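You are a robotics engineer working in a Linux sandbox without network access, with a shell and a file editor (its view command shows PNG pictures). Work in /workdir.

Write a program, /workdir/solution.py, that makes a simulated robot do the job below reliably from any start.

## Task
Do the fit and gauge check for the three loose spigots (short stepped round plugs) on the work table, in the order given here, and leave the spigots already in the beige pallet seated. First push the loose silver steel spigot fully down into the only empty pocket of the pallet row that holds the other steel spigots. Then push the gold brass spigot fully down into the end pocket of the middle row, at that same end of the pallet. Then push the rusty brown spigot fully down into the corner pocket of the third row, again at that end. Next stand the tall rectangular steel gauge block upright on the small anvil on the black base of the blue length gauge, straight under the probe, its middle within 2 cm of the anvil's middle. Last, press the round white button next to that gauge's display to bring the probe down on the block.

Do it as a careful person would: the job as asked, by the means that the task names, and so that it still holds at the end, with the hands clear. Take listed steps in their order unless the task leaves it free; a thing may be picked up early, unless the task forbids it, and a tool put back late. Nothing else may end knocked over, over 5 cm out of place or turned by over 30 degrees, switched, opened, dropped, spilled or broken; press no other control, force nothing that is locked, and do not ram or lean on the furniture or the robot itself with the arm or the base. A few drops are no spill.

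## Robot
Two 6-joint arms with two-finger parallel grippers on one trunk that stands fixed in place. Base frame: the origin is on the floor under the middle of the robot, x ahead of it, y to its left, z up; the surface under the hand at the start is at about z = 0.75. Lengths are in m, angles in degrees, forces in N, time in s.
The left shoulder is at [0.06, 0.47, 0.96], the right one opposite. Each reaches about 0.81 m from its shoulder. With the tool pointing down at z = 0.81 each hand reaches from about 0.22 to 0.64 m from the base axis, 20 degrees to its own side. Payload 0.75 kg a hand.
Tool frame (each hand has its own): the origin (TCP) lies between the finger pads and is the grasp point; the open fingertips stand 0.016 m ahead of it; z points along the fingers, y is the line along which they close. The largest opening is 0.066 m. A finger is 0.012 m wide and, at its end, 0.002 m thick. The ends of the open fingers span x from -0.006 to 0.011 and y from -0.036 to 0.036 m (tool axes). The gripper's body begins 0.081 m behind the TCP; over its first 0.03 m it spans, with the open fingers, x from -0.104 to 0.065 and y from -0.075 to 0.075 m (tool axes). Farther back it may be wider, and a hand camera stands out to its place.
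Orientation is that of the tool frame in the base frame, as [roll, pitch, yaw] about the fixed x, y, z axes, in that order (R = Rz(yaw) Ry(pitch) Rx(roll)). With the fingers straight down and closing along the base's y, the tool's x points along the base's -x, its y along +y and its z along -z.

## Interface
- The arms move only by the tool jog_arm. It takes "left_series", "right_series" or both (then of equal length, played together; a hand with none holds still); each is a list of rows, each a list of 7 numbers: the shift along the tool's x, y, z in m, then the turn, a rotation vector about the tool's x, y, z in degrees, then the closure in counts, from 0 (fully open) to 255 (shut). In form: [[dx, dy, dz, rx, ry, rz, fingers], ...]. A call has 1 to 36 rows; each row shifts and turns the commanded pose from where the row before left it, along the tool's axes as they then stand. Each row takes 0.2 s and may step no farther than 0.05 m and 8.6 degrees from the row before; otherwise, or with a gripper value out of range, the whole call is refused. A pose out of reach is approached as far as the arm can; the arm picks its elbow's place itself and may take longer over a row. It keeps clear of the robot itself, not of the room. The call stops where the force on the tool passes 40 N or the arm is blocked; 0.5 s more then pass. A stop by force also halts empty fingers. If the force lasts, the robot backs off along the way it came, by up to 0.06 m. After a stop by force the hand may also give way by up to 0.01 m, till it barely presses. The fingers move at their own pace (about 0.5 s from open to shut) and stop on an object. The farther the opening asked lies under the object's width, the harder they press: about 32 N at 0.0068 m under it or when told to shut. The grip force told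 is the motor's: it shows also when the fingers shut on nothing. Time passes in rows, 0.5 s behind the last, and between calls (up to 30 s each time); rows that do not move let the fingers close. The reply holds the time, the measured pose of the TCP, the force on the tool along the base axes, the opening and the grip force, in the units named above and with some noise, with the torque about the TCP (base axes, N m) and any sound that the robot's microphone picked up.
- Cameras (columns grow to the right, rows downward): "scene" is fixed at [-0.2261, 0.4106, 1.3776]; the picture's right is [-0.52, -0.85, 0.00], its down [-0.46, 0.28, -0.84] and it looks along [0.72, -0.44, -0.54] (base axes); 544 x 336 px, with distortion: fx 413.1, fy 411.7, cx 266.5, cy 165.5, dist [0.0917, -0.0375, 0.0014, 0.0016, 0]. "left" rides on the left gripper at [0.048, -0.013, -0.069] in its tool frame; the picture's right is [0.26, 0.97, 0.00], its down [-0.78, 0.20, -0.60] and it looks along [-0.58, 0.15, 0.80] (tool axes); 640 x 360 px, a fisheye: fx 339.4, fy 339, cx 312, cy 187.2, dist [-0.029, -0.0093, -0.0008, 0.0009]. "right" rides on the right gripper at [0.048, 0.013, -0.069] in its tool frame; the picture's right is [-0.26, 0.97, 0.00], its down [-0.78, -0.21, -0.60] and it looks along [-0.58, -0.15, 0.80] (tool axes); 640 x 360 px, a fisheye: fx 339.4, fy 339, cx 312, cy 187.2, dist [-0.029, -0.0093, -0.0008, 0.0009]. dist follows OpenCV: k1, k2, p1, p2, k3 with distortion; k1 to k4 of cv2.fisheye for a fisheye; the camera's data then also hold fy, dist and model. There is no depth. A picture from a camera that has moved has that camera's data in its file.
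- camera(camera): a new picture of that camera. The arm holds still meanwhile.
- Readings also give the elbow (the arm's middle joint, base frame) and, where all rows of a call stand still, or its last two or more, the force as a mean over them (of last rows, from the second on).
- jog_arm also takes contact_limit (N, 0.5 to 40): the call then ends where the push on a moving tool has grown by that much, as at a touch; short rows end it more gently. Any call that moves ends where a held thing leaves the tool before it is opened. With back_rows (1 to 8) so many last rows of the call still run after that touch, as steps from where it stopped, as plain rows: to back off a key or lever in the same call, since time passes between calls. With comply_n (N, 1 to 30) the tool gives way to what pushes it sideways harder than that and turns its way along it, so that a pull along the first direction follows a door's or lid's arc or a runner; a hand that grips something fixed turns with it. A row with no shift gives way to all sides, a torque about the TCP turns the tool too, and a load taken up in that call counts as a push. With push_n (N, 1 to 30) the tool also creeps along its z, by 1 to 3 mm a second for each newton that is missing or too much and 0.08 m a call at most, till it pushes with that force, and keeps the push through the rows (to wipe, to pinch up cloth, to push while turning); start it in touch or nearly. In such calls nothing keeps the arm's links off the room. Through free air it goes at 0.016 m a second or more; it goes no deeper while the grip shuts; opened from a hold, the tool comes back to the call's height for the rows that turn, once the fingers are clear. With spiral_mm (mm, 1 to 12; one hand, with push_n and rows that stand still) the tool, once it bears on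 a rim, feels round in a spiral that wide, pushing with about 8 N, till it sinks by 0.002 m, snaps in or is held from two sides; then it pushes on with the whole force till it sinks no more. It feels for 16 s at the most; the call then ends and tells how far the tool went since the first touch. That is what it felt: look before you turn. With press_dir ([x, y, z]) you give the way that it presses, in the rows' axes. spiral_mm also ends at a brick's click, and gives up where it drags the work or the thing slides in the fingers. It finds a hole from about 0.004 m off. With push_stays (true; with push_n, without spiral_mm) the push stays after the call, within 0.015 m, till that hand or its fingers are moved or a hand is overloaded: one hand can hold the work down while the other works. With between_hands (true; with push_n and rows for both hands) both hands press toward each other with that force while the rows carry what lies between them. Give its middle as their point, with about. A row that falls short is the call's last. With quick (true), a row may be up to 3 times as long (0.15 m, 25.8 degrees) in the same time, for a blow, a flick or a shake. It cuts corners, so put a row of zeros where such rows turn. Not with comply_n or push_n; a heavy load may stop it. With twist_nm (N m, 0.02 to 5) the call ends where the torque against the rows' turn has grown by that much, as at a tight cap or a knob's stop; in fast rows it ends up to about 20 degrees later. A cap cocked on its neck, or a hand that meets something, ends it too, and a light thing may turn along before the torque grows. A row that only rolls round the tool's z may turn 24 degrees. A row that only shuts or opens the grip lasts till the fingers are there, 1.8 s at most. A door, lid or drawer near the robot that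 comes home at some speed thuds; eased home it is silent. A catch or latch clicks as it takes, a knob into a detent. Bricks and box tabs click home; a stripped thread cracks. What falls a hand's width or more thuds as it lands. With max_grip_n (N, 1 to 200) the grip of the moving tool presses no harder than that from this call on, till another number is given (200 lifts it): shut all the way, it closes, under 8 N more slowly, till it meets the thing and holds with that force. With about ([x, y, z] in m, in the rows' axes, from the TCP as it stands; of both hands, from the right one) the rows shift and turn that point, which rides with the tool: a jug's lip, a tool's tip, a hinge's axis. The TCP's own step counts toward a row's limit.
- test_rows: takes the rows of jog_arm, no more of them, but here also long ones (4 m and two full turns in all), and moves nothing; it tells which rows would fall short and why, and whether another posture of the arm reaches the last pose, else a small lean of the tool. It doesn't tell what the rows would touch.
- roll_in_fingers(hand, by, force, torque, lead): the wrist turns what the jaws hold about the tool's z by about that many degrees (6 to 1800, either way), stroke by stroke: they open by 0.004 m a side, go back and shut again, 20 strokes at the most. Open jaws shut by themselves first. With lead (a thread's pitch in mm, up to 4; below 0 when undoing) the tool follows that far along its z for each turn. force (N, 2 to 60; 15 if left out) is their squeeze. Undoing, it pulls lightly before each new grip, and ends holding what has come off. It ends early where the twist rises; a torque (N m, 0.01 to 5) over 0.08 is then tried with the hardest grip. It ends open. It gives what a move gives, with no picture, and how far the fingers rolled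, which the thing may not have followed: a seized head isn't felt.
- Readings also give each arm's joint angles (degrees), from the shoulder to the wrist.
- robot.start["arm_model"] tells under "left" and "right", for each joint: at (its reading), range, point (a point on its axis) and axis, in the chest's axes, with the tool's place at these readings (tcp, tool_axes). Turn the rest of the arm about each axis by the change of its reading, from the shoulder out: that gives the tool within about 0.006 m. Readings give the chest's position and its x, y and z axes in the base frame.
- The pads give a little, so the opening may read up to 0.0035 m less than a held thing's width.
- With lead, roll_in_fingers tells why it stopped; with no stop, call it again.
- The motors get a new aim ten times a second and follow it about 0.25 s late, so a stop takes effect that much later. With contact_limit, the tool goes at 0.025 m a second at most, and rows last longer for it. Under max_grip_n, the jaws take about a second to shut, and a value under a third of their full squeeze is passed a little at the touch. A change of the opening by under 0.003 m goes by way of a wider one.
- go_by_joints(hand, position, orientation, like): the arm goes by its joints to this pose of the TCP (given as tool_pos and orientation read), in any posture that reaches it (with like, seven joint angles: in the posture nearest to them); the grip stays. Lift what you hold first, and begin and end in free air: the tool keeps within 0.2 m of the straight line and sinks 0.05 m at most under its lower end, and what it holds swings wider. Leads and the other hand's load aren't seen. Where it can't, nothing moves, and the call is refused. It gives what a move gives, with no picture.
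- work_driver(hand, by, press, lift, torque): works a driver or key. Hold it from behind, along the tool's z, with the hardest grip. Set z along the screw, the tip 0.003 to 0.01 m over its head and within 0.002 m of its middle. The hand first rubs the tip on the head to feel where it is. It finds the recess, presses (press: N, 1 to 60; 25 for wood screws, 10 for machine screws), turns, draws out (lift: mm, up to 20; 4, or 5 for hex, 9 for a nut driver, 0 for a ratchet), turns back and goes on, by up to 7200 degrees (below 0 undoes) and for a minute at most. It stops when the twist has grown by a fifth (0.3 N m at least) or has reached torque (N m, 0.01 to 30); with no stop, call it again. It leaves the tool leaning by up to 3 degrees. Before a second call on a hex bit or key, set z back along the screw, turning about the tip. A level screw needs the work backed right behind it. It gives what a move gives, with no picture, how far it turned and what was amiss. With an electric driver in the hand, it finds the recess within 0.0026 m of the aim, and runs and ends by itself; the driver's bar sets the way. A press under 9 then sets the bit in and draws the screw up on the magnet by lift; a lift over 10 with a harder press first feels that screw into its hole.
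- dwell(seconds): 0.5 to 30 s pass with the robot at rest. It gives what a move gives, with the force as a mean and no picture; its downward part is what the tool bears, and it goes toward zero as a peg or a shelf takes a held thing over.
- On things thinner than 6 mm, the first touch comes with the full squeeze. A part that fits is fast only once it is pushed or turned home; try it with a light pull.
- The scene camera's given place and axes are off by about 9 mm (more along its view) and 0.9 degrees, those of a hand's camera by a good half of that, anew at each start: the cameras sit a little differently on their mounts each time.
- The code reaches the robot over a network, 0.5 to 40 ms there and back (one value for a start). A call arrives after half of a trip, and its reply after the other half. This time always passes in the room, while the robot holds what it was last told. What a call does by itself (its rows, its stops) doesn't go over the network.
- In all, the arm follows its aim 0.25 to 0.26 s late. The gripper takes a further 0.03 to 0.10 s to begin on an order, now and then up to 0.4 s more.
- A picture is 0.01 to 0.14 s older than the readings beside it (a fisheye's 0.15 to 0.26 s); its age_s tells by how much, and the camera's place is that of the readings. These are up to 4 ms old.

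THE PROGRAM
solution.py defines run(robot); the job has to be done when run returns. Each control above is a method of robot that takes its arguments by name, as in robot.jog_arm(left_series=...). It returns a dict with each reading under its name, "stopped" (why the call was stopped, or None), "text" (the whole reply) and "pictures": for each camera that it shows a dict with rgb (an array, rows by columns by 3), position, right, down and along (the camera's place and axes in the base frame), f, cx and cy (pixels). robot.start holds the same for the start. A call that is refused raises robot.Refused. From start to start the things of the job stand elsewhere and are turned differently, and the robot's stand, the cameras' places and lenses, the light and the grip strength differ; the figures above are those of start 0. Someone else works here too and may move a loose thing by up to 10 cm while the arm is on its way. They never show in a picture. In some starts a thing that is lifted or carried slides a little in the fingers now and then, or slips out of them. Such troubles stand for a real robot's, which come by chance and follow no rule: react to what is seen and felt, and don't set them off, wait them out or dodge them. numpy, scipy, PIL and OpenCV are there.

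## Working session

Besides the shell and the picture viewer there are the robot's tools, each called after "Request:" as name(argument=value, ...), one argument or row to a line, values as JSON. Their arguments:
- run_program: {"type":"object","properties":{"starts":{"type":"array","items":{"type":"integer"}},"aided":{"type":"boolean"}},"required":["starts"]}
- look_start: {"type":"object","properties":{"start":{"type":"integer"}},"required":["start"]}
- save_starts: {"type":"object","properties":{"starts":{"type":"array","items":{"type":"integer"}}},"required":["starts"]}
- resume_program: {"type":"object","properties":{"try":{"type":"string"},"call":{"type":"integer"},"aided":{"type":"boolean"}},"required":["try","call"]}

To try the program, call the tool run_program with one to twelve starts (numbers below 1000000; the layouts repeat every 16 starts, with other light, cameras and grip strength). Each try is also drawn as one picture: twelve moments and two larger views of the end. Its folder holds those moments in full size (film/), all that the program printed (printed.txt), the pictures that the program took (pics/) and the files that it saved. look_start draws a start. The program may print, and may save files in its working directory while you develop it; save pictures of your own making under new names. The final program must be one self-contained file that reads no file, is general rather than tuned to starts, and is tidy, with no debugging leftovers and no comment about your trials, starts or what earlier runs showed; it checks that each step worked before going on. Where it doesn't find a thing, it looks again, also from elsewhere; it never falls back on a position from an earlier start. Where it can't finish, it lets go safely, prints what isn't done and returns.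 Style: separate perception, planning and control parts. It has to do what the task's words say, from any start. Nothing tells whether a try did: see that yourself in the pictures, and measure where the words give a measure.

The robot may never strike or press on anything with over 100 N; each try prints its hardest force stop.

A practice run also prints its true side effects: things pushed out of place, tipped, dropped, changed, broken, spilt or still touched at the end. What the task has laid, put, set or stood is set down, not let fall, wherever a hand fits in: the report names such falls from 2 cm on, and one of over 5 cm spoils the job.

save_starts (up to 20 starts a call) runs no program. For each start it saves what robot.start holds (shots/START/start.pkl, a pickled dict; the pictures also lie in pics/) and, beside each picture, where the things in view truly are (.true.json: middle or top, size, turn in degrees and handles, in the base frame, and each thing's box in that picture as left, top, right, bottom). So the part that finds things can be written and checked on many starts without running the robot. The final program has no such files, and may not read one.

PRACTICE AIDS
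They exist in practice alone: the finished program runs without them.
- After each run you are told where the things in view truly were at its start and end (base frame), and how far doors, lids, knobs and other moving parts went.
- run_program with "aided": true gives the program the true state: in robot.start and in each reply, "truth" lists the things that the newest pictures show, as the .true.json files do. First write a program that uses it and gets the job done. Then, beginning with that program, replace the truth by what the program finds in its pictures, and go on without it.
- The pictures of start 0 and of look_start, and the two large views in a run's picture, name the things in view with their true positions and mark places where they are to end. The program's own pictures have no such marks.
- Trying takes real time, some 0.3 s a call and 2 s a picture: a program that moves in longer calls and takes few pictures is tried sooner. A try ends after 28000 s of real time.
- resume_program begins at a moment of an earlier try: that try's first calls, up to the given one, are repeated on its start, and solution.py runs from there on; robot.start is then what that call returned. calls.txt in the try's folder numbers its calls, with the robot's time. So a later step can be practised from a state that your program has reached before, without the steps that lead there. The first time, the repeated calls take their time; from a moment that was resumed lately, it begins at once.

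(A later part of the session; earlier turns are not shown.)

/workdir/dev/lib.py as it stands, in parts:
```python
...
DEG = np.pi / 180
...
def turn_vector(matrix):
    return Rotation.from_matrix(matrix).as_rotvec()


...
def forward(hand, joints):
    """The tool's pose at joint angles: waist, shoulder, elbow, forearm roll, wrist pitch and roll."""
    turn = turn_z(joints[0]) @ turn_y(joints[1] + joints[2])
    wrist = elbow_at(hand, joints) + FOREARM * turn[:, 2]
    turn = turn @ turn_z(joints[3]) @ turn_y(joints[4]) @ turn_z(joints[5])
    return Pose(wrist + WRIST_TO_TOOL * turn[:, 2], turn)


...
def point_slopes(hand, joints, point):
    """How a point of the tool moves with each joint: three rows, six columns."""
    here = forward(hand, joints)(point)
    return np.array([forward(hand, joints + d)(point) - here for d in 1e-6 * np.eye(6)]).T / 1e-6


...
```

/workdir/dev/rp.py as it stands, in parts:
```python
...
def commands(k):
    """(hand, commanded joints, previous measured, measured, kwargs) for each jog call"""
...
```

```bash
cd /workdir/dev && cat > a2.py <<'E'
from rp import *
from lib import *
np.set_printoptions(precision=2,suppress=True,linewidth=220,sign=' ')
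import sys
for c in commands(sys.argv[1]):
    if not int(sys.argv[2])<=c['i']<=int(sys.argv[3]): continue
    h=c['hand']; q=c['after']; r=c['r']
    j=np.array(r[h+'_joint angles'])[[1,3,5]]
    F=np.array(r.get(h+'_mean force') or r[h+'_ft_force']); T=np.array(r[h+'_torque'])
    t=forward(h,q); W=np.array([turn_vector(forward(h,q+d).R@t.R.T) for d in 1e-6*np.eye(6)])/1e-6
    tau=point_slopes(h,q,np.zeros(3)).T@F+W@T
    k=[1,2,4]
    print(c['i'],'q',(q[k]/DEG),'read',j,'move',((q-c['before'])/DEG)[k],'lead',((c['path'][-1]-q)/DEG)[k],'tau',tau[k],'|F| %.0f'%np.linalg.norm(F))
E
python a2.py 010_start8 119 157; echo; python a2.py 010_start6 128 168
```

```text
119 q [  16.03  125.19   30.02] read [  16.2  125.1   30. ] move [-5.94  2.24  0.18] lead [-2.07 -0.01 -0.05] tau [ 2.07 -2.94 -2.05] |F| 17
121 q [ 56.22  45.57  63.54] read [ 56.4  45.3  63.6] move [ 40.19 -79.62  33.53] lead [-0.56 -0.97  0.04] tau [ 3.82  7.16  5.32] |F| 29
123 q [ 53.47  52.59  56.14] read [ 53.6  52.5  56.1] move [-2.75  7.02 -7.4 ] lead [-3.58 -0.13 -0.25] tau [ 0.42 -5.91 -5.41] |F| 33
124 q [ 53.06  52.73  56.02] read [ 53.2  52.5  56.1] move [-0.41  0.14 -0.12] lead [-3.68 -0.22 -0.13] tau [ 2.73 -2.54 -3.58] |F| 22
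125 q [ 53.63  52.29  55.99] read [ 53.8  52.1  56.1] move [ 0.58 -0.44 -0.03] lead [-0.62 -0.89 -0.09] tau [ 2.75  5.95  4.43] |F| 22
127 q [ 54.13  52.04  55.85] read [ 54.3  51.8  55.9] move [ 0.49 -0.25 -0.14] lead [-0.61 -0.94  0.05] tau [ 3.09  6.73  4.81] |F| 27
128 q [ 56.09  50.73  56.01] read [ 56.3  50.4  56.1] move [ 1.96 -1.31  0.16] lead [-0.51 -0.83 -0.11] tau [ 3.55  7.15  5.05] |F| 28
129 q [ 56.73  49.66  56.33] read [ 56.9  49.5  56.4] move [ 0.64 -1.06  0.33] lead [ 1.13  0.23 -0.44] tau [-5.71  1.18  3.39] |F| 28
131 q [ 56.77  49.52  56.33] read [ 56.9  49.3  56.4] move [ 0.04 -0.14  0.  ] lead [-1.75 -0.18 -0.44] tau [ 1.72  1.86  1.23] |F| 4
132 q [ 56.79  49.33  56.8 ] read [ 56.9  49.2  56.9] move [ 0.02 -0.19  0.46] lead [-1.77  0.01 -0.9 ] tau [ 2.02  3.58  2.44] |F| 14
133 q [ 47.9   57.11  56.3 ] read [ 48.1  56.9  56.4] move [-8.89  7.78 -0.49] lead [-3.11  0.35 -0.41] tau [-0.46 -5.65 -4.82] |F| 27
135 q [ 47.66  57.66  56.1 ] read [ 47.9  57.3  56.3] move [-0.25  0.55 -0.2 ] lead [-2.86 -0.2  -0.21] tau [-0.48 -5.91 -4.76] |F| 28
136 q [ 34.31  94.43  69.95] read [ 34.4  94.4  69.9] move [-13.34  36.78  13.85] lead [-2.63  0.39  0.17] tau [ 1.5  -3.59 -3.69] |F| 18
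138 q [ 38.39  97.87  63.83] read [ 38.5  97.8  63.8] move [ 4.07  3.44 -6.13] lead [-0.29 -0.05  0.05] tau [-2.53 -1.83 -0.03] |F| 5
139 q [ 37.91  97.81  63.88] read [ 38.   97.7  63.8] move [-0.48 -0.07  0.05] lead [-2.47 -0.3   0.  ] tau [ 2.79 -0.27 -1.51] |F| 10
141 q [ 42.77  95.29  63.96] read [ 42.9  95.3  63.9] move [ 4.86 -2.52  0.09] lead [-0.13 -0.57 -0.09] tau [-0.42  3.59  2.95] |F| 15
142 q [ 42.84  95.44  63.7 ] read [ 43.   95.3  63.8] move [ 0.08  0.15 -0.26] lead [ 0.   -0.17  0.17] tau [-2.27 -1.57  0.31] |F| 5
143 q [ 42.88  95.56  63.82] read [ 43.   95.5  63.8] move [ 0.03  0.12  0.11] lead [-1.28 -0.19  0.06] tau [ 0.01 -2.78 -1.74] |F| 11
145 q [ 42.84  95.61  63.84] read [ 43.   95.5  63.9] move [-0.03  0.05  0.03] lead [-1.25 -0.25  0.04] tau [-0.42 -1.68 -0.66] |F| 6
146 q [ 38.02  97.29  63.76] read [ 38.1  97.2  63.8] move [-4.83  1.68 -0.08] lead [-3.22  0.15  0.11] tau [ 3.96 -2.73 -4.27] |F| 22
148 q [ 59.91  48.18  32.74] read [ 60.1  48.   32.7] move [ 21.89 -49.11 -31.02] lead [-1.   -0.94 -0.15] tau [ 2.21  5.55  3.84] |F| 29
150 q [ 59.81  49.18  32.01] read [ 60.  49.  32.] move [-0.1   1.   -0.74] lead [-4.11 -0.06 -0.58] tau [ 4.92 -1.91 -3.27] |F| 35
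151 q [ 60.45  49.16  31.79] read [ 60.6  49.   31.7] move [ 0.65 -0.01 -0.22] lead [-1.21 -0.48 -0.36] tau [ 1.88  4.87  3.33] |F| 25
153 q [ 60.9   47.95  32.4 ] read [ 61.1  47.7  32.4] move [ 0.45 -1.21  0.61] lead [-1.43  0.16 -0.97] tau [ 1.72  4.26  2.97] |F| 22
154 q [ 60.96  47.95  31.92] read [ 61.1  47.8  31.8] move [ 0.06 -0.01 -0.48] lead [-1.11  0.17 -0.49] tau [-1.33 -0.92 -0.16] |F| 3
155 q [ 60.84  49.31  31.59] read [ 61.   49.2  31.4] move [-0.12  1.37 -0.33] lead [-5.13  0.09 -0.16] tau [ 6.   -2.14 -4.24] |F| 40
157 q [ 60.71  49.44  31.8 ] read [ 60.9  49.2  31.8] move [-0.14  0.12  0.22] lead [-10.35   0.67  -0.38] tau [-0.71 -1.62 -0.89] |F| 8

129 q [ 40.88  79.39  36.12] read [ 41.   79.3  36.1] move [-12.47  22.15  -6.89] lead [-0.64 -1.04  0.22] tau [ 1.83  5.75  3.17] |F| 19
131 q [ 40.79  79.4   33.56] read [ 40.9  79.3  33.5] move [-0.09  0.01 -2.56] lead [-3.24 -0.11 -0.3 ] tau [ 2.46 -3.27 -2.63] |F| 21
132 q [ 41.24  79.5   32.83] read [ 41.3  79.4  32.8] move [ 0.45  0.1  -0.74] lead [-0.52 -0.61  0.44] tau [-2.08 -1.78 -0.46] |F| 4
134 q [ 41.84  80.23  33.02] read [ 41.9  80.1  33.1] move [ 0.6   0.73  0.19] lead [-0.78 -0.47  0.25] tau [-2.24 -2.1  -0.62] |F| 5
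135 q [ 40.44  80.43  33.04] read [ 40.6  80.3  33.1] move [-1.4   0.2   0.02] lead [-3.26 -0.6   0.22] tau [ 3.05 -2.54 -2.1 ] |F| 20
137 q [ 40.86  80.21  33.08] read [ 41.   80.1  33.1] move [ 0.42 -0.22  0.04] lead [-0.57 -1.29  0.19] tau [ 1.44  5.34  3.26] |F| 18
139 q [ 42.03  79.35  32.8 ] read [ 42.1  79.2  32.8] move [ 1.16 -0.86 -0.28] lead [-0.75 -1.18  0.47] tau [ 1.67  5.57  3.11] |F| 19
140 q [ 43.6   78.54  33.1 ] read [ 43.7  78.4  33.1] move [ 1.57 -0.81  0.3 ] lead [-0.46 -1.12  0.16] tau [ 0.27  3.8   2.62] |F| 15
141 q [ 43.99  77.97  33.11] read [ 44.1  77.8  33.2] move [ 0.39 -0.57  0.  ] lead [ 1.1  -0.55  0.16] tau [-5.69  0.75  1.91] |F| 22
143 q [ 43.98  77.93  33.14] read [ 44.1  77.8  33.2] move [-0.   -0.04  0.04] lead [-1.59 -0.59  0.12] tau [-0.53 -2.1  -1.15] |F| 8
144 q [ 43.96  77.96  33.14] read [ 44.1  77.7  33.3] move [-0.03  0.03 -0.01] lead [-1.57 -0.62  0.13] tau [ 1.12  2.35  1.11] |F| 7
145 q [ 35.21  85.08  33.4 ] read [ 35.4  84.9  33.5] move [-8.75  7.12  0.26] lead [-2.85  0.01 -0.13] tau [ 1.06 -4.28 -2.79] |F| 20
147 q [-29.39 112.08  97.32] read [-29.3 112.   97.3] move [-64.6   27.    63.92] lead [-1.33 -0.12  0.71] tau [-0.13 -3.55 -2.29] |F| 11
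148 q [-30.73 112.49  96.41] read [-30.7 112.4  96.4] move [-0.53  0.18  0.25] lead [-0.14 -0.62  0.03] tau [ 0.02  0.39 -0.23] |F| 2
149 q [  24.69  113.98   52.04] read [  24.8  113.8   52.1] move [ 55.42   1.5  -44.37] lead [-0.35  0.   -0.15] tau [-1.78 -0.92  0.69] |F| 5
151 q [  29.86  116.74   48.43] read [  30.   116.7   48.4] move [ 5.17  2.75 -3.62] lead [-0.36  0.03 -0.03] tau [-2.05 -1.31  0.41] |F| 5
153 q [  34.78  114.64   48.33] read [  34.9  114.5   48.3] move [ 4.92 -2.1  -0.1 ] lead [-0.38 -0.56  0.07] tau [-0.75  2.7   1.65] |F| 12
155 q [  35.01  114.49   48.48] read [  35.1  114.4   48.5] move [ 0.23 -0.15  0.16] lead [-0.61 -0.41 -0.08] tau [-0.95  2.61  1.39] |F| 12
156 q [  30.48  116.38   48.16] read [  30.7  116.2   48.2] move [-4.53  1.89 -0.32] lead [-3.06  0.04  0.24] tau [ 4.36 -1.45 -3.16] |F| 19
158 q [ 52.2   64.36  23.39] read [ 52.3  64.3  23.3] move [ 21.72 -52.03 -24.77] lead [-1.09 -1.2   0.15] tau [ 0.75  4.03  2.17] |F| 20
160 q [ 53.22  63.9   23.72] read [ 53.3  63.7  23.7] move [ 1.02 -0.45  0.33] lead [-1.2  -0.92 -0.18] tau [ 1.18  4.54  2.72] |F| 21
162 q [ 53.38  63.78  23.84] read [ 53.5  63.7  23.7] move [ 0.16 -0.12  0.12] lead [-0.93 -0.94 -0.3 ] tau [-0.73  0.47  0.82] |F| 5
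163 q [ 53.9   63.74  23.61] read [ 54.   63.6  23.6] move [ 0.52 -0.04 -0.23] lead [-0.76 -1.04 -0.07] tau [-1.25  2.57  2.16] |F| 18
164 q [ 54.35  62.97  23.64] read [ 54.5  62.8  23.6] move [ 0.46 -0.77  0.03] lead [ 0.48 -0.27 -0.11] tau [-5.5   0.12  1.51] |F| 22
166 q [ 54.3   62.83  23.7 ] read [ 54.5  62.6  23.7] move [-0.06 -0.14  0.06] lead [-1.41  0.18 -0.16] tau [-0.5   0.02 -0.06] |F| 3
167 q [ 54.35  63.03  23.6 ] read [ 54.5  62.9  23.5] move [ 0.05  0.21 -0.1 ] lead [-1.46 -0.03 -0.07] tau [-0.39 -1.56 -0.63] |F| 8
168 q [ 44.81  76.92  23.48] read [ 44.9  76.8  23.4] move [-9.54 13.89 -0.12] lead [-2.87 -0.08  0.05] tau [ 3.21 -2.08 -1.97] |F| 20
```

```bash
cd /workdir && wc -l src/* dev/debug.py && cat build.sh && cat src/a_head.py src/b_perception.py
```

```text
  199 src/a_head.py
  414 src/b_perception.py
  201 src/c_estimation.py
  375 src/d_planning.py
  531 src/e_control.py
   84 dev/debug.py
 1804 total
#!/bin/bash
# ./build.sh -> development build with hooks;  ./build.sh final -> clean build
cd /workdir && cat src/[a-z]_*.py > dev/lib.py
if [ "$1" = final ]; then cp dev/lib.py solution.py; else cat dev/lib.py dev/debug.py > solution.py; fi
python -m pyflakes dev/lib.py 2>/dev/null; python -c "import ast;ast.parse(open('solution.py').read())"
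"""Fit and gauge check: seat three spigots in the pallet, then measure the gauge block.

The file has five parts:
  geometry    poses and the dimensions of the things
  perception  finds outlines of known shapes in camera pictures
  estimation  keeps the places of the things and the arms' calibration up to date
  planning    kinematics, clearances, and the choice of grasps, viewpoints and paths
  control     moves the arms and runs the steps of the job, checking each one
Lengths are in metres and angles in radians, unless they are multiplied by DEG.
"""
import itertools
from collections import namedtuple

import cv2
import numpy as np
from scipy.spatial.transform import Rotation

# ======================================================================================
# Geometry
# ======================================================================================

DEG = np.pi / 180
UP = np.array([0.0, 0.0, 1.0])
HANDS = ("left", "right")
TABLE_Z = 0.75

# Every thing's own frame has its origin at its foot. The pallet's and the gauge's x axes
# point from their front to their back; the gauge's origin lies under the anvil.
PALLET_HALF = np.array([0.145, 0.195])
PALLET_TOP = 0.030
POCKET_ROWS = (-0.100, -0.032, 0.062)
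POCKET_COLUMNS = (-0.144, -0.072, 0.0, 0.072, 0.144)
POCKET_HALF = 0.023
POCKET_DEPTH = 0.0125
POCKET_FLOOR = PALLET_TOP - POCKET_DEPTH

SPIGOTS = ("steel spigot", "brass spigot", "rusty spigot")
SPIGOT_HEIGHT = 0.030
BOSS_RADIUS = 0.0148
TOP_RADIUS = 0.0144
FLANGE_RADIUS = 0.0197
FLANGE_HEIGHT = 0.0068

BLOCK = "gauge block"
BLOCK_SIZE = np.array([0.035, 0.030, 0.050])
LABEL_HALF = (0.0122, 0.004)

ANVIL_TOP = 0.035
PANEL_TOP = 0.022
DISPLAY_CENTRE = (-0.094, 0.022)
DISPLAY_HALF = (0.0145, 0.0322)
BUTTON = np.array([-0.094, -0.035, 0.031])
BUTTON_RADIUS = 0.011

FINGERTIP = np.array([0.0025, 0.0, 0.016])
PAD = FINGERTIP - 0.003 * UP
FULL_GAP = 0.066

SHOULDERS = {"left": np.array([0.06, 0.47, 0.96]), "right": np.array([0.06, -0.47, 0.96])}
UPPER_ARM = np.array([0.06, 0.0, 0.3])
FOREARM = 0.3
WRIST_TO_TOOL = 0.2


def turn_z(angle):
    c, s = np.cos(angle), np.sin(angle)
    return np.array([[c, -s, 0.0], [s, c, 0.0], [0.0, 0.0, 1.0]])


def turn_y(angle):
    c, s = np.cos(angle), np.sin(angle)
    return np.array([[c, 0.0, s], [0.0, 1.0, 0.0], [-s, 0.0, c]])


def turn_by(vector):
    return cv2.Rodrigues(np.asarray(vector, float))[0]


def turn_vector(matrix):
    return Rotation.from_matrix(matrix).as_rotvec()


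def wrapped(angle):
    return (angle + np.pi) % (2 * np.pi) - np.pi


def unit(vectors):
    return vectors / (np.linalg.norm(vectors, axis=-1, keepdims=True) + 1e-12)


class Pose:
    """A rigid placement: a * b chains two of them and pose(points) maps points."""

    def __init__(self, p=(0.0, 0.0, 0.0), R=None):
        self.p = np.array(p, float)
        self.R = np.eye(3) if R is None else R

    @staticmethod
    def standing(x, y, yaw, z=TABLE_Z):
        return Pose((x, y, z), turn_z(yaw))

    def __mul__(self, other):
        return Pose(self(other.p), self.R @ other.R)

    def __call__(self, points):
        return np.asarray(points, float) @ self.R.T + self.p

    def local(self, points):
        return (np.asarray(points, float) - self.p) @ self.R

    def inverse(self):
        return Pose(-self.p @ self.R, self.R.T)

    def shifted(self, shift):
        return Pose(self.p + shift, self.R)

    def stepped(self, step):
        """The pose after a shift and a turn (six numbers) along its own axes."""
        return Pose(self(step[:3]), self.R @ turn_by(step[3:]))

    def step_to(self, other):
        return np.r_[self.local(other.p), turn_vector(self.R.T @ other.R)]

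    @property
    def yaw(self):
        return np.arctan2(self.R[1, 0], self.R[0, 0])

    @property
    def lean(self):
        return np.arccos(np.clip(self.R[2, 2], -1, 1))


def spread(xy, z, lean, yaw):
    """Covariance of a pose step from its standard deviations."""
    return np.diag(np.square([xy, xy, z, lean, lean, yaw]))


def apart(a, b):
    """Level distance between two points."""
    return float(np.hypot(a[0] - b[0], a[1] - b[1]))


def aligning(a, b):
    """The least turn that takes one unit vector onto another."""
    return turn_by(unit(np.cross(a, b)) * np.arccos(np.clip(np.dot(a, b), -1, 1)))


def part_height(name):
    return BLOCK_SIZE[2] if name == BLOCK else SPIGOT_HEIGHT


def grip_height(name):
    return 0.03 if name == BLOCK else 0.016


def clamped(name, grip):
    """A part's pose in the tool frame once the jaws have centred it and squared it up."""
    k = np.abs(grip.R[1]).argmax()
    side = grip.R[:, k] if name == BLOCK else unit(np.eye(3)[1] - grip.R[1, 2] * grip.R[:, 2])
    turn = aligning(side, np.sign(side[1]) * np.eye(3)[1]) @ grip.R
    return Pose(grip(grip_height(name) * UP) * (1, 0, 1) - grip_height(name) * turn[:, 2], turn)


def forward(hand, joints):
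    """The tool's pose at joint angles: waist, shoulder, elbow, forearm roll, wrist pitch and roll."""
    turn = turn_z(joints[0]) @ turn_y(joints[1] + joints[2])
    wrist = elbow_at(hand, joints) + FOREARM * turn[:, 2]
    turn = turn @ turn_z(joints[3]) @ turn_y(joints[4]) @ turn_z(joints[5])
    return Pose(wrist + WRIST_TO_TOOL * turn[:, 2], turn)


def elbow_at(hand, joints):
    return SHOULDERS[hand] + turn_z(joints[0]) @ turn_y(joints[1]) @ UPPER_ARM


def backward(hand, tool):
    """The joint angles for a tool pose, elbow up and wrist bent down; stretched out if too far."""
    wrist = tool(-WRIST_TO_TOOL * UP) - SHOULDERS[hand]
    upper, crank = np.linalg.norm(UPPER_ARM), np.arctan2(UPPER_ARM[0], UPPER_ARM[2])
    bend = np.arccos(np.clip((wrist @ wrist - upper ** 2 - FOREARM ** 2) / (2 * upper * FOREARM), -1, 1))
    waist = np.arctan2(wrist[1], wrist[0])
    rise = (np.arctan2(np.hypot(wrist[0], wrist[1]), wrist[2])
            - np.arctan2(FOREARM * np.sin(bend), upper + FOREARM * np.cos(bend)))
    m = (turn_z(waist) @ turn_y(rise + bend)).T @ tool.R
    return np.array([waist, rise - crank, bend + crank, np.arctan2(m[1, 2], m[0, 2]),
                     np.arccos(np.clip(m[2, 2], -1, 1)), np.arctan2(m[2, 1], -m[2, 0])])


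def point_slopes(hand, joints, point):
    """How a point of the tool moves with each joint: three rows, six columns."""
    here = forward(hand, joints)(point)
    return np.array([forward(hand, joints + d)(point) - here for d in 1e-6 * np.eye(6)]).T / 1e-6


def tool_reading(reply, hand):
    turn = Rotation.from_euler("xyz", reply[hand + "_orientation"], degrees=True)
    return Pose(reply[hand + "_tool_pos"], turn.as_matrix())


# ======================================================================================
# Perception
# ======================================================================================
# An outline is an array with one row for each edge point: its place (3), its tangent (3)
# and its polarity: +1 where the side left of the tangent is the brighter one, -1 where
# it is the darker one, 0 where either may be.

Fit = namedtuple("Fit", "pose cov score seen")


def line_edge(a, b, step, polarity=0):
    a, b = np.array(a, float), np.array(b, float)
    count = max(2, round(np.linalg.norm(b - a) / step))
    along = (np.arange(count)[:, None] + 0.5) / count
    return np.c_[a + along * (b - a), np.tile(unit(b - a), (count, 1)), np.full(count, polarity)]


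def circle_edge(centre, radius, count, polarity=0):
    angle = np.arange(count) * 2 * np.pi / count
    c, s, zero = np.cos(angle), np.sin(angle), np.zeros(count)
    return np.c_[centre + radius * np.c_[c, s, zero], -s, c, zero, zero + polarity]


def rectangle_edge(centre, half, z, step, polarity=0, corner=0.0):
    """The straight parts of a level rectangle with rounded corners, anticlockwise."""
    a, b, c = half[0], half[1], corner
    sides = [(a, c - b, a, b - c), (a - c, b, c - a, b), (-a, b - c, -a, c - b), (c - a, -b, a - c, -b)]
    x, y = centre
    return np.vstack([line_edge((x + s[0], y + s[1], z), (x + s[2], y + s[3], z), step, polarity)
                      for s in sides])


def pallet_edges():
    edges = [rectangle_edge((0, 0), PALLET_HALF, PALLET_TOP, 0.007, 1, 0.004)]
    for pocket in itertools.product(POCKET_ROWS, POCKET_COLUMNS):
        edges.append(rectangle_edge(pocket, (POCKET_HALF,) * 2, PALLET_TOP, 0.005, -1, 0.005))
    edges = np.vstack(edges)
    to_column = np.abs(edges[:, 1, None] - POCKET_COLUMNS).min(1)
    return edges[(edges[:, 0] < POCKET_ROWS[2] + 0.02) | (to_column > 0.016)]


PALLET_EDGES = pallet_edges()
GAUGE_EDGES = np.vstack([rectangle_edge(DISPLAY_CENTRE, DISPLAY_HALF, PANEL_TOP, 0.003, 1, 0.001),
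                         circle_edge(BUTTON, BUTTON_RADIUS, 28, 1)])


def pallet_outline(eye):
    return PALLET_EDGES


def gauge_outline(eye):
    return GAUGE_EDGES


def spigot_outline(eye):
    """The edges of a spigot that an eye, given in the spigot's frame, can see."""
    distance, bearing = np.hypot(eye[0], eye[1]), np.arctan2(eye[1], eye[0])

    def rim(radius, z, count, open_to_eye):
        edge = circle_edge(z * UP, radius, count)
        return edge if open_to_eye else edge[edge[:, :2] @ eye[:2] > 1.1 * radius ** 2]

    flange = rim(FLANGE_RADIUS, FLANGE_HEIGHT, 36, eye[2] > FLANGE_HEIGHT)
    if eye[2] > FLANGE_HEIGHT:
        reach = min(1.0, (SPIGOT_HEIGHT - FLANGE_HEIGHT) / (eye[2] - FLANGE_HEIGHT))
        sight = flange[:, :2] + np.linspace(0, reach, 8)[:, None, None] * (eye[:2] - flange[:, :2])
        flange = flange[np.linalg.norm(sight, axis=2).min(0) > BOSS_RADIUS + 0.001]
    edges = [rim(TOP_RADIUS, SPIGOT_HEIGHT, 36, eye[2] > SPIGOT_HEIGHT), flange,
             rim(FLANGE_RADIUS, 0.0, 24, eye[2] < 0)]
    if distance > 2 * BOSS_RADIUS:
        for side in (-1, 1):
            foot = turn_z(bearing + side * np.arccos(BOSS_RADIUS / distance))[:, 0] * BOSS_RADIUS
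            edges.append(line_edge(foot + 0.008 * UP, foot + 0.028 * UP, 0.004))
    return np.vstack(edges)


def block_outline(eye):
    """The edges of the gauge block that an eye, given in the block's frame, can see."""
    half = BLOCK_SIZE / 2
    middle = half[2] * UP
    edges = []
    for axis, signs in itertools.product(range(3), itertools.product((-1, 1), repeat=2)):
        others = [k for k in range(3) if k != axis]
        if any(sign * (eye - middle)[k] > half[k] + 0.004 for k, sign in zip(others, signs)):
            centre, along = middle.copy(), np.eye(3)[axis] * (half[axis] - 0.002)
            centre[others] += half[others] * signs
            edges.append(line_edge(centre - along, centre + along, 0.005 if axis == 2 else 0.003))
    if eye[2] > BLOCK_SIZE[2] + 0.02:
        edges.append(rectangle_edge((0, 0), LABEL_HALF, BLOCK_SIZE[2], 0.003, 0, 0.0005))
    return np.vstack(edges)


def outline_of(name):
    return block_outline if name == BLOCK else spigot_outline


def finger_point(gap, side, across, outer, back):
    """A point of a finger in the tool frame: `back` behind its tip, on the camera's side
    (across 1) or the far one (across -1), on its inner (outer 0) or outer face (outer 1)."""
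    x = across * (0.0049 + (0.197 if across > 0 else 0.371) * back)
    y = gap / 2 + (0.0021 + 0.446 * back if outer else 0.105 * back - 0.0002)
    return FINGERTIP + [x, side * y, -back]


def finger_edges(gap):
    """The fingers' silhouette as the hand's camera sees it, in the tool frame."""
    edges = []
    for side in (-1, 1):
        for a, b, step in (((1, 1, 0.028), (1, 1, 0.002), 0.002), ((0.7, 0, 0), (-0.7, 0, 0), 0.0007),
                           ((-1, 0, 0.002), (-1, 0, 0.040), 0.002)):
            edges.append(line_edge(finger_point(gap, side, *a), finger_point(gap, side, *b), step, -side))
    return np.vstack(edges)


def edge_field(image):
    """For each pixel the direction of the brightness gradient (2) and the doubled direction of
    the colour gradient (2), as vectors that shrink to nothing where the edge is faint."""
    level = image.mean(2, keepdims=True) + 40
    gx, gy = (cv2.Sobel(image, cv2.CV_32F, *order) / (8 * level) for order in ((1, 0), (0, 1)))
    faint = 0.022 ** 2
    bx, by = gx.mean(2), gy.mean(2)
    signed = np.sqrt(bx * bx + by * by + faint)
    xx, yy, xy = (gx * gx).mean(2), (gy * gy).mean(2), (gx * gy).mean(2)
    unsigned = xx + yy + faint
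    return np.dstack([bx / signed, by / signed, (xx - yy) / unsigned, 2 * xy / unsigned])


def expected_field(normals, polarity):
    """What edge_field holds on perfect edges with these normals."""
    x, y = normals.T
    free = polarity == 0
    return np.c_[x * polarity, y * polarity, (x * x - y * y) * free, 2 * x * y * free]


def sample(image, uv):
    grid = np.asarray(uv, np.float32).reshape(-1, uv.shape[-2], 2)
    values = cv2.remap(image, grid, None, cv2.INTER_LINEAR, borderMode=cv2.BORDER_REPLICATE)
    return values.reshape(uv.shape[:-1] + image.shape[2:])


class View:
    """A picture with its lens, its camera's pose and a mask of the pixels that show the room."""

    def __init__(self, picture):
        self.rgb = cv2.GaussianBlur(np.asarray(picture["rgb"], np.float32), (0, 0), 0.7)
        self.field = edge_field(self.rgb)
        u, _, vt = np.linalg.svd(np.array([picture[k] for k in ("right", "down", "along")], float).T)
        self.pose = Pose(picture["position"], u @ vt)
        self.focal = np.array([picture["f"], picture.get("fy", picture["f"])], float)
        self.centre = np.array([picture["cx"], picture["cy"]], float)
        self.dist = np.r_[picture.get("dist", []), np.zeros(5)]
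        self.fisheye = picture.get("model") == "fisheye"
        self.free = np.zeros(self.rgb.shape[:2], np.float32)
        self.free[3:-3, 3:-3] = 1

    def pixels(self, points):
        """Pixels of points that are given in the camera's frame."""
        k, xy, z = self.dist, points[..., :2], points[..., 2:]
        off_axis = np.linalg.norm(xy, axis=-1, keepdims=True) + 1e-12
        angle = np.arctan2(off_axis, z)
        if self.fisheye:
            a2 = np.minimum(angle, 1.4) ** 2
            flat = xy / off_axis * angle * (1 + a2 * (k[0] + a2 * (k[1] + a2 * (k[2] + a2 * k[3]))))
        else:
            flat = xy / off_axis * np.tan(np.minimum(angle, 1.4))
            r2 = np.minimum((flat ** 2).sum(-1, keepdims=True), 1.5)
            skew = k[[3, 2]]
            flat = flat * (1 + r2 * (k[0] + r2 * (k[1] + r2 * k[4])) + 2 * (flat @ skew)[..., None]) + r2 * skew
        return flat * self.focal + self.centre

    def project(self, points):
        return self.pixels(self.pose.local(points))

    def shows(self, points):
        return sample(self.free, self.project(np.atleast_2d(points))) > 0.99

    def hide(self, points, margin):
        """Masks the convex hull of these points."""
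        hull = cv2.convexHull(np.round(np.clip(self.project(points), -2000, 2000)).astype(np.int32))
        cv2.fillConvexPoly(self.free, hull, 0)
        cv2.polylines(self.free, [hull], True, 0, 2 * margin + 1)

    def hide_fingers(self, tool, gap):
        for side in (-1, 1):
            for backs in ((0, 0.015, 0.032), (0.032, 0.045, 0.06, 0.075)):
                corners = itertools.product((-1, 1), (0, 1), backs)
                self.hide(tool([finger_point(gap, side, *corner) for corner in corners]), 5)

    def edge_pixels(self, pose, edges):
        """Pixels and picture normals (left of the tangent) of an outline at a pose."""
        uv = self.project(pose(edges[:, :3]))
        tangent = unit(self.project(pose(edges[:, :3] + 1e-4 * edges[:, 3:6])) - uv)
        return uv, np.c_[tangent[:, 1], -tangent[:, 0]]

    def plan(self, z, corner, shape, cell):
        """The picture laid onto the level plane at z, and its mask: columns run along x."""
        x, y = np.meshgrid(*((np.arange(2 * n) - 0.5) * cell / 2 + c for n, c in zip(shape, corner)))
        uv = self.project(np.dstack([x, y, np.full_like(x, z)]))
        image, free = (cv2.resize(sample(layer, uv), tuple(shape), interpolation=cv2.INTER_AREA)
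                       for layer in (self.rgb, self.free))
        return image, cv2.erode((free > 0.99).astype(np.float32), np.ones((3, 3)))


def nearest_edges(view, uv, normals, polarity, reach):
    """For each point the offset along its normal to the likeliest edge, and whether it has one."""
    steps = np.arange(-reach - 1.5, reach + 1.6, 0.5)
    track = uv[:, None] + steps[None, :, None] * normals[:, None]
    profile = sample(view.rgb, track)
    rise = profile[:, 4:] - profile[:, :-4]
    rise = np.where(polarity[:, None] == 0, np.sqrt((rise ** 2).mean(2)), polarity[:, None] * rise.mean(2))
    grey = profile.mean(2)
    contrast = np.maximum(rise, 0) / (grey[:, 2:-2] + 40)
    before, here, after = rise[:, :-2], rise[:, 1:-1], rise[:, 2:]
    offsets, contrast = steps[3:-3], contrast[:, 1:-1]
    usable = (here >= before) & (here > after) & (sample(view.free, track[:, 3:-3]) > 0.99)
    merit = usable * contrast / (contrast + 0.1) * np.exp(-0.5 * (offsets / reach) ** 2)
    best = np.arange(len(uv)), merit.argmax(1)
    bend = np.minimum(before[best] - 2 * here[best] + after[best], -1e-6)
    return offsets[best[1]] + 0.25 * (before[best] - after[best]) / bend, usable[best] & (contrast[best] > 0.025)


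def agreement(view, outline, pose):
    """How well the picture's edges follow an outline (1 at best), and the share of it in view."""
    edges = outline(pose.local(view.pose.p))
    uv, normals = view.edge_pixels(pose, edges)
    shown = sample(view.free, uv) > 0.99
    match = (sample(view.field, uv) * expected_field(normals, edges[:, 6])).sum(1)
    return float(match[shown].sum() / max(shown.sum(), 12)), float(shown.mean())


def fit_outline(view, outline, guess, cov, reaches):
    """Pulls an outline onto the picture's edges, searching ever fewer pixels away from it."""
    prior, pose = np.linalg.inv(cov), guess
    for reach in reaches:
        edges = outline(pose.local(view.pose.p))
        uv, normals = view.edge_pixels(pose, edges)
        offsets, found = nearest_edges(view, uv, normals, edges[:, 6], reach)
        found &= sample(view.free, uv) > 0.99
        target = (uv * normals).sum(1) + offsets
        noise = max(0.4, reach / 4)
        for _ in range(4):
            points = pose(edges[:, :3])
            nudged = points + 1e-5 * np.vstack([np.zeros(3), pose.R.T])[:, None]
            across = (view.project(nudged) * normals).sum(2)
            slope = (across[1:] - across[0]).T / 1e-5
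            jacobian = np.c_[slope, np.cross(edges[:, :3], slope)]
            error = target - across[0]
            weighted = jacobian.T * found / (noise * (1 + (error / noise) ** 2 / 2)) ** 2
            information = weighted @ jacobian + prior
            pose = pose.stepped(np.linalg.solve(information, weighted @ error + prior @ pose.step_to(guess)))
    return Fit(pose, np.linalg.inv(information), *agreement(view, outline, pose))


def search(view, edges, area, cell, yaws, count, level=TABLE_Z):
    """Poses within an area (two corners) at which level edges best match the view from above."""
    pad = int(np.linalg.norm(edges[:, :2], axis=1).max() / cell) + 2
    shape = np.ceil((np.array(area[1]) - area[0]) / cell).astype(int) + 2 * pad + 1
    image, free = view.plan(level + edges[:, 2].mean(), np.array(area[0]) - pad * cell, shape, cell)
    field = cv2.GaussianBlur(edge_field(cv2.GaussianBlur(image, (0, 0), 0.6)) * free[..., None], (0, 0), 0.6)
    scores = []
    for yaw in yaws:
        turn = turn_z(yaw).T
        column, row = np.round((edges[:, :3] @ turn)[:, :2] / cell).astype(int).T + pad
        pattern = np.zeros((2 * pad + 1, 2 * pad + 1, 4), np.float32)
        np.add.at(pattern, (row, column), expected_field(np.cross(UP, edges[:, 3:6] @ turn)[:, :2], edges[:, 6]))
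        scores.append(cv2.matchTemplate(field, pattern, cv2.TM_CCORR) / len(edges))
    best, which = np.max(scores, 0), np.argmax(scores, 0)
    rows, columns = np.nonzero((best == cv2.dilate(best, np.ones((7, 7)))) & (best > 0.06))
    order = np.argsort(-best[rows, columns])[:count]
    return [Pose.standing(area[0][0] + c * cell, area[0][1] + r * cell, yaws[which[r, c]], level)
            for r, c in zip(rows[order], columns[order])]


def around(point, radius):
    return np.asarray(point[:2]) - radius, np.asarray(point[:2]) + radius


def best_of(fits, least_score):
    good = [fit for fit in fits if fit.score >= least_score]
    return max(good, key=lambda fit: fit.score * np.sqrt(fit.seen), default=None)


def locate_pallet(view, area, yaws):
    """The pallet's best fit in an area, or None."""
    fits = [fit_outline(view, pallet_outline, guess, spread(0.01, 0.02, 0.08, 0.05), (12, 8, 5, 3, 2, 2))
            for guess in search(view, PALLET_EDGES, area, 0.004, yaws, 5)]
    return best_of([fit for fit in fits if fit.seen > 0.2], 0.8 if view.fisheye else 0.55)


def colour_at(view, points):
    """The median colour at those of these points that the view shows."""
    shown = view.shows(points)
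    if shown.sum() < 3:
        return np.ones(3)
    return np.median(sample(view.rgb, view.project(points[shown])), 0) + 1


def blueness(view, gauge):
    """How much bluer the gauge's panel is than its white button."""
    panel = colour_at(view, gauge(rectangle_edge((BUTTON[0], 0.002), (0.021, 0.054), PANEL_TOP, 0.005)[:, :3]))
    button = colour_at(view, gauge(circle_edge(BUTTON, 0.004, 8)[:, :3]))
    return np.log(panel[2] / panel[0]) - np.log(button[2] / button[0])


def locate_gauge(view, area, yaws):
    """The gauge's best fit in an area, or None."""
    middle = Pose(BUTTON * [1, 0, 0])
    edges = np.c_[middle.local(GAUGE_EDGES[:, :3]), GAUGE_EDGES[:, 3:]]
    guesses = [pose * middle.inverse() for pose in search(view, edges, area, 0.0025, yaws, 12)]
    fits = [fit_outline(view, gauge_outline, guess, spread(0.005, 0.01, 0.02, 0.05), (6, 4, 3, 2, 2))
            for guess in guesses if blueness(view, guess) > 0.05]
    return best_of([fit for fit in fits if fit.seen > 0.7], 0.8)


SPIGOT_TOP_EDGES = circle_edge(SPIGOT_HEIGHT * UP, TOP_RADIUS, 48)
BLOCK_TOP_EDGES = np.vstack([rectangle_edge((0, 0), BLOCK_SIZE / 2, BLOCK_SIZE[2], 0.002, 0, 0.001),
                             rectangle_edge((0, 0), LABEL_HALF, BLOCK_SIZE[2], 0.003)])


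def fit_standing(view, name, guess, doubt=0.003, height_doubt=0.0005):
    """Fits a part that stands upright near the guess."""
    size = view.focal[0] / np.linalg.norm(guess.p - view.pose.p)
    reaches = np.clip(size * doubt * np.array([1, 0.7, 0.5, 0.3, 0.2]), 1.5, 20)
    return fit_outline(view, outline_of(name), guess,
                       spread(doubt, height_doubt, 0.003, 0.1 if name == BLOCK else 0.001), reaches)


def spigot_kind(view, pose):
    """Names a spigot by the tint of its most coloured parts; most of the picture counts as grey."""
    body = pose(np.vstack([circle_edge(z * UP, r, 16)[:, :3] for z, r in
                           ((0.03, 0.006), (0.03, 0.012), (0.02, 0.013), (0.012, 0.013), (0.004, 0.018))]))
    pixels = view.rgb[::6, ::6][view.free[::6, ::6] > 0.5] + 5
    colours = sample(view.rgb, view.project(body)) / np.median(pixels / pixels.mean(1, keepdims=True), 0)
    excess = (colours[:, :2] - colours[:, 2:]) / (colours.mean(1, keepdims=True) + 40)
    excess *= view.shows(body)[:, None]
    red, green = excess[excess[:, 0] >= np.percentile(excess[:, 0], 65)].mean(0)
    return SPIGOTS[0 if red < 0.18 else 1 if green > 0.49 * red else 2]


def locate_parts(view, area, is_open, level=TABLE_Z):
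    """The upright parts in an area, by name. is_open tells where loose parts can stand."""
    fits = []
    for name, edges, yaws in ((SPIGOTS[0], SPIGOT_TOP_EDGES, [0.0]),
                              (BLOCK, BLOCK_TOP_EDGES, np.arange(0, 180, 6) * DEG)):
        guesses = [guess for guess in search(view, edges, area, 0.0015, yaws, 80, level) if is_open(guess.p)]
        fits += [(name, fit_standing(view, name, guess)) for guess in guesses[:8]]
    parts, taken = {}, []
    for name, fit in sorted(fits, key=lambda entry: -entry[1].score):
        if fit.score < 0.4 or fit.seen < 0.6 or any(apart(fit.pose.p, p) < 0.03 for p in taken):
            continue
        taken.append(fit.pose.p)
        name = name if name == BLOCK else spigot_kind(view, fit.pose)
        if fit.score > (0.4 if name == SPIGOTS[2] else 0.5):
            parts.setdefault(name, fit)
    return parts


def pocket_evidence(view, pocket):
    """About 1 if a pocket shows the outline and the tint of a steel spigot, about 0.2 if it is
    empty; None if the view doesn't show it well."""
    if unit(view.pose.p - pocket.p)[2] < 0.55 or agreement(view, spigot_outline, pocket)[1] < 0.8:
        return None
    body = np.vstack([circle_edge(z * UP, r, 12)[:, :3] for z, r in
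                      ((0.03, 0.005), (0.03, 0.01), (0.02, 0.008), (0.01, 0.008))])
    rim = rectangle_edge((0, 0), (0.029, 0.029), POCKET_DEPTH, 0.006)[:, :3]
    contrast = np.log(colour_at(view, pocket(body)) / colour_at(view, pocket(rim)))
    return fit_standing(view, SPIGOTS[0], pocket, 0.002).score + 6 * abs(contrast[2] - contrast[0])


def shows_length(view, gauge):
    """Whether the display's second digit differs from the zeros on either side of it; None if
    the digits can't be made out."""
    y, x = np.meshgrid(np.arange(0.031, 0.005, -0.0004), np.arange(0.0076, -0.0077, -0.0004))
    points = gauge(np.dstack([x + DISPLAY_CENTRE[0], y + DISPLAY_CENTRE[1], np.full_like(x, PANEL_TOP)]))
    if not view.shows(points.reshape(-1, 3)).all():
        return None
    digits = sample(view.rgb, view.project(points)).mean(2)
    likeness = cv2.matchTemplate(digits, digits[5:-5, 42:58], cv2.TM_CCOEFF_NORMED).max(0)
    first, second = likeness[5:12].max(), likeness[22:29].max()
    return None if first < 0.8 else bool(second < first - 0.1)


def is_bare(view, point, radius=0.035):
    """Whether the view shows nothing but plain table around a point."""
    image, free = view.plan(TABLE_Z, point[:2] - radius, (28, 28), radius / 14)
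    usual = np.median(image, (0, 1))
    return bool(free.mean() > 0.97 and np.abs(image - usual).max() < 0.25 * (usual.mean() + 40))


def fit_held(view, name, tool, grip):
    """Fits a part in the fingers, where it may have slid down or swung about the pads."""
    grip = clamped(name, grip)
    pads = Pose(tool(PAD), tool.R)
    part = pads.inverse() * tool * grip
    lever = np.block([[part.R.T, part.R.T @ np.cross(np.eye(3), part.p).T], [np.zeros((3, 3)), part.R.T]])
    cov = lever @ np.diag(np.square([0.003, 0.0007, 0.003, 0.02, 0.1, 0.02])) @ lever.T
    best = None
    for swing, slide in itertools.product((0, -0.25, 0.25, -0.5, 0.5), (0, 0.005, 0.01)):
        guess = (pads * Pose(R=turn_y(swing)) * part).shifted(-slide * UP)
        fit = fit_outline(view, outline_of(name), guess, cov, (12, 8, 5, 3, 2, 2))
        if best is None or fit.score > best.score + 0.03:
            best = fit
        if best.score > 0.7:
            break
    return best


def locate_fingers(view, tool, gap):
    edges = finger_edges(gap)
    return best_of([fit_outline(view, lambda eye: edges, tool.stepped(np.r_[shift, 0, 0, 0, 0]),
                                spread(0.005, 0.006, 0.01, 0.01), (30, 20, 14, 9, 6, 4, 3, 2))
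                    for shift in ((0, 0), (0.005, 0), (-0.005, 0), (0, 0.005), (0, -0.005))], 0.8)
```

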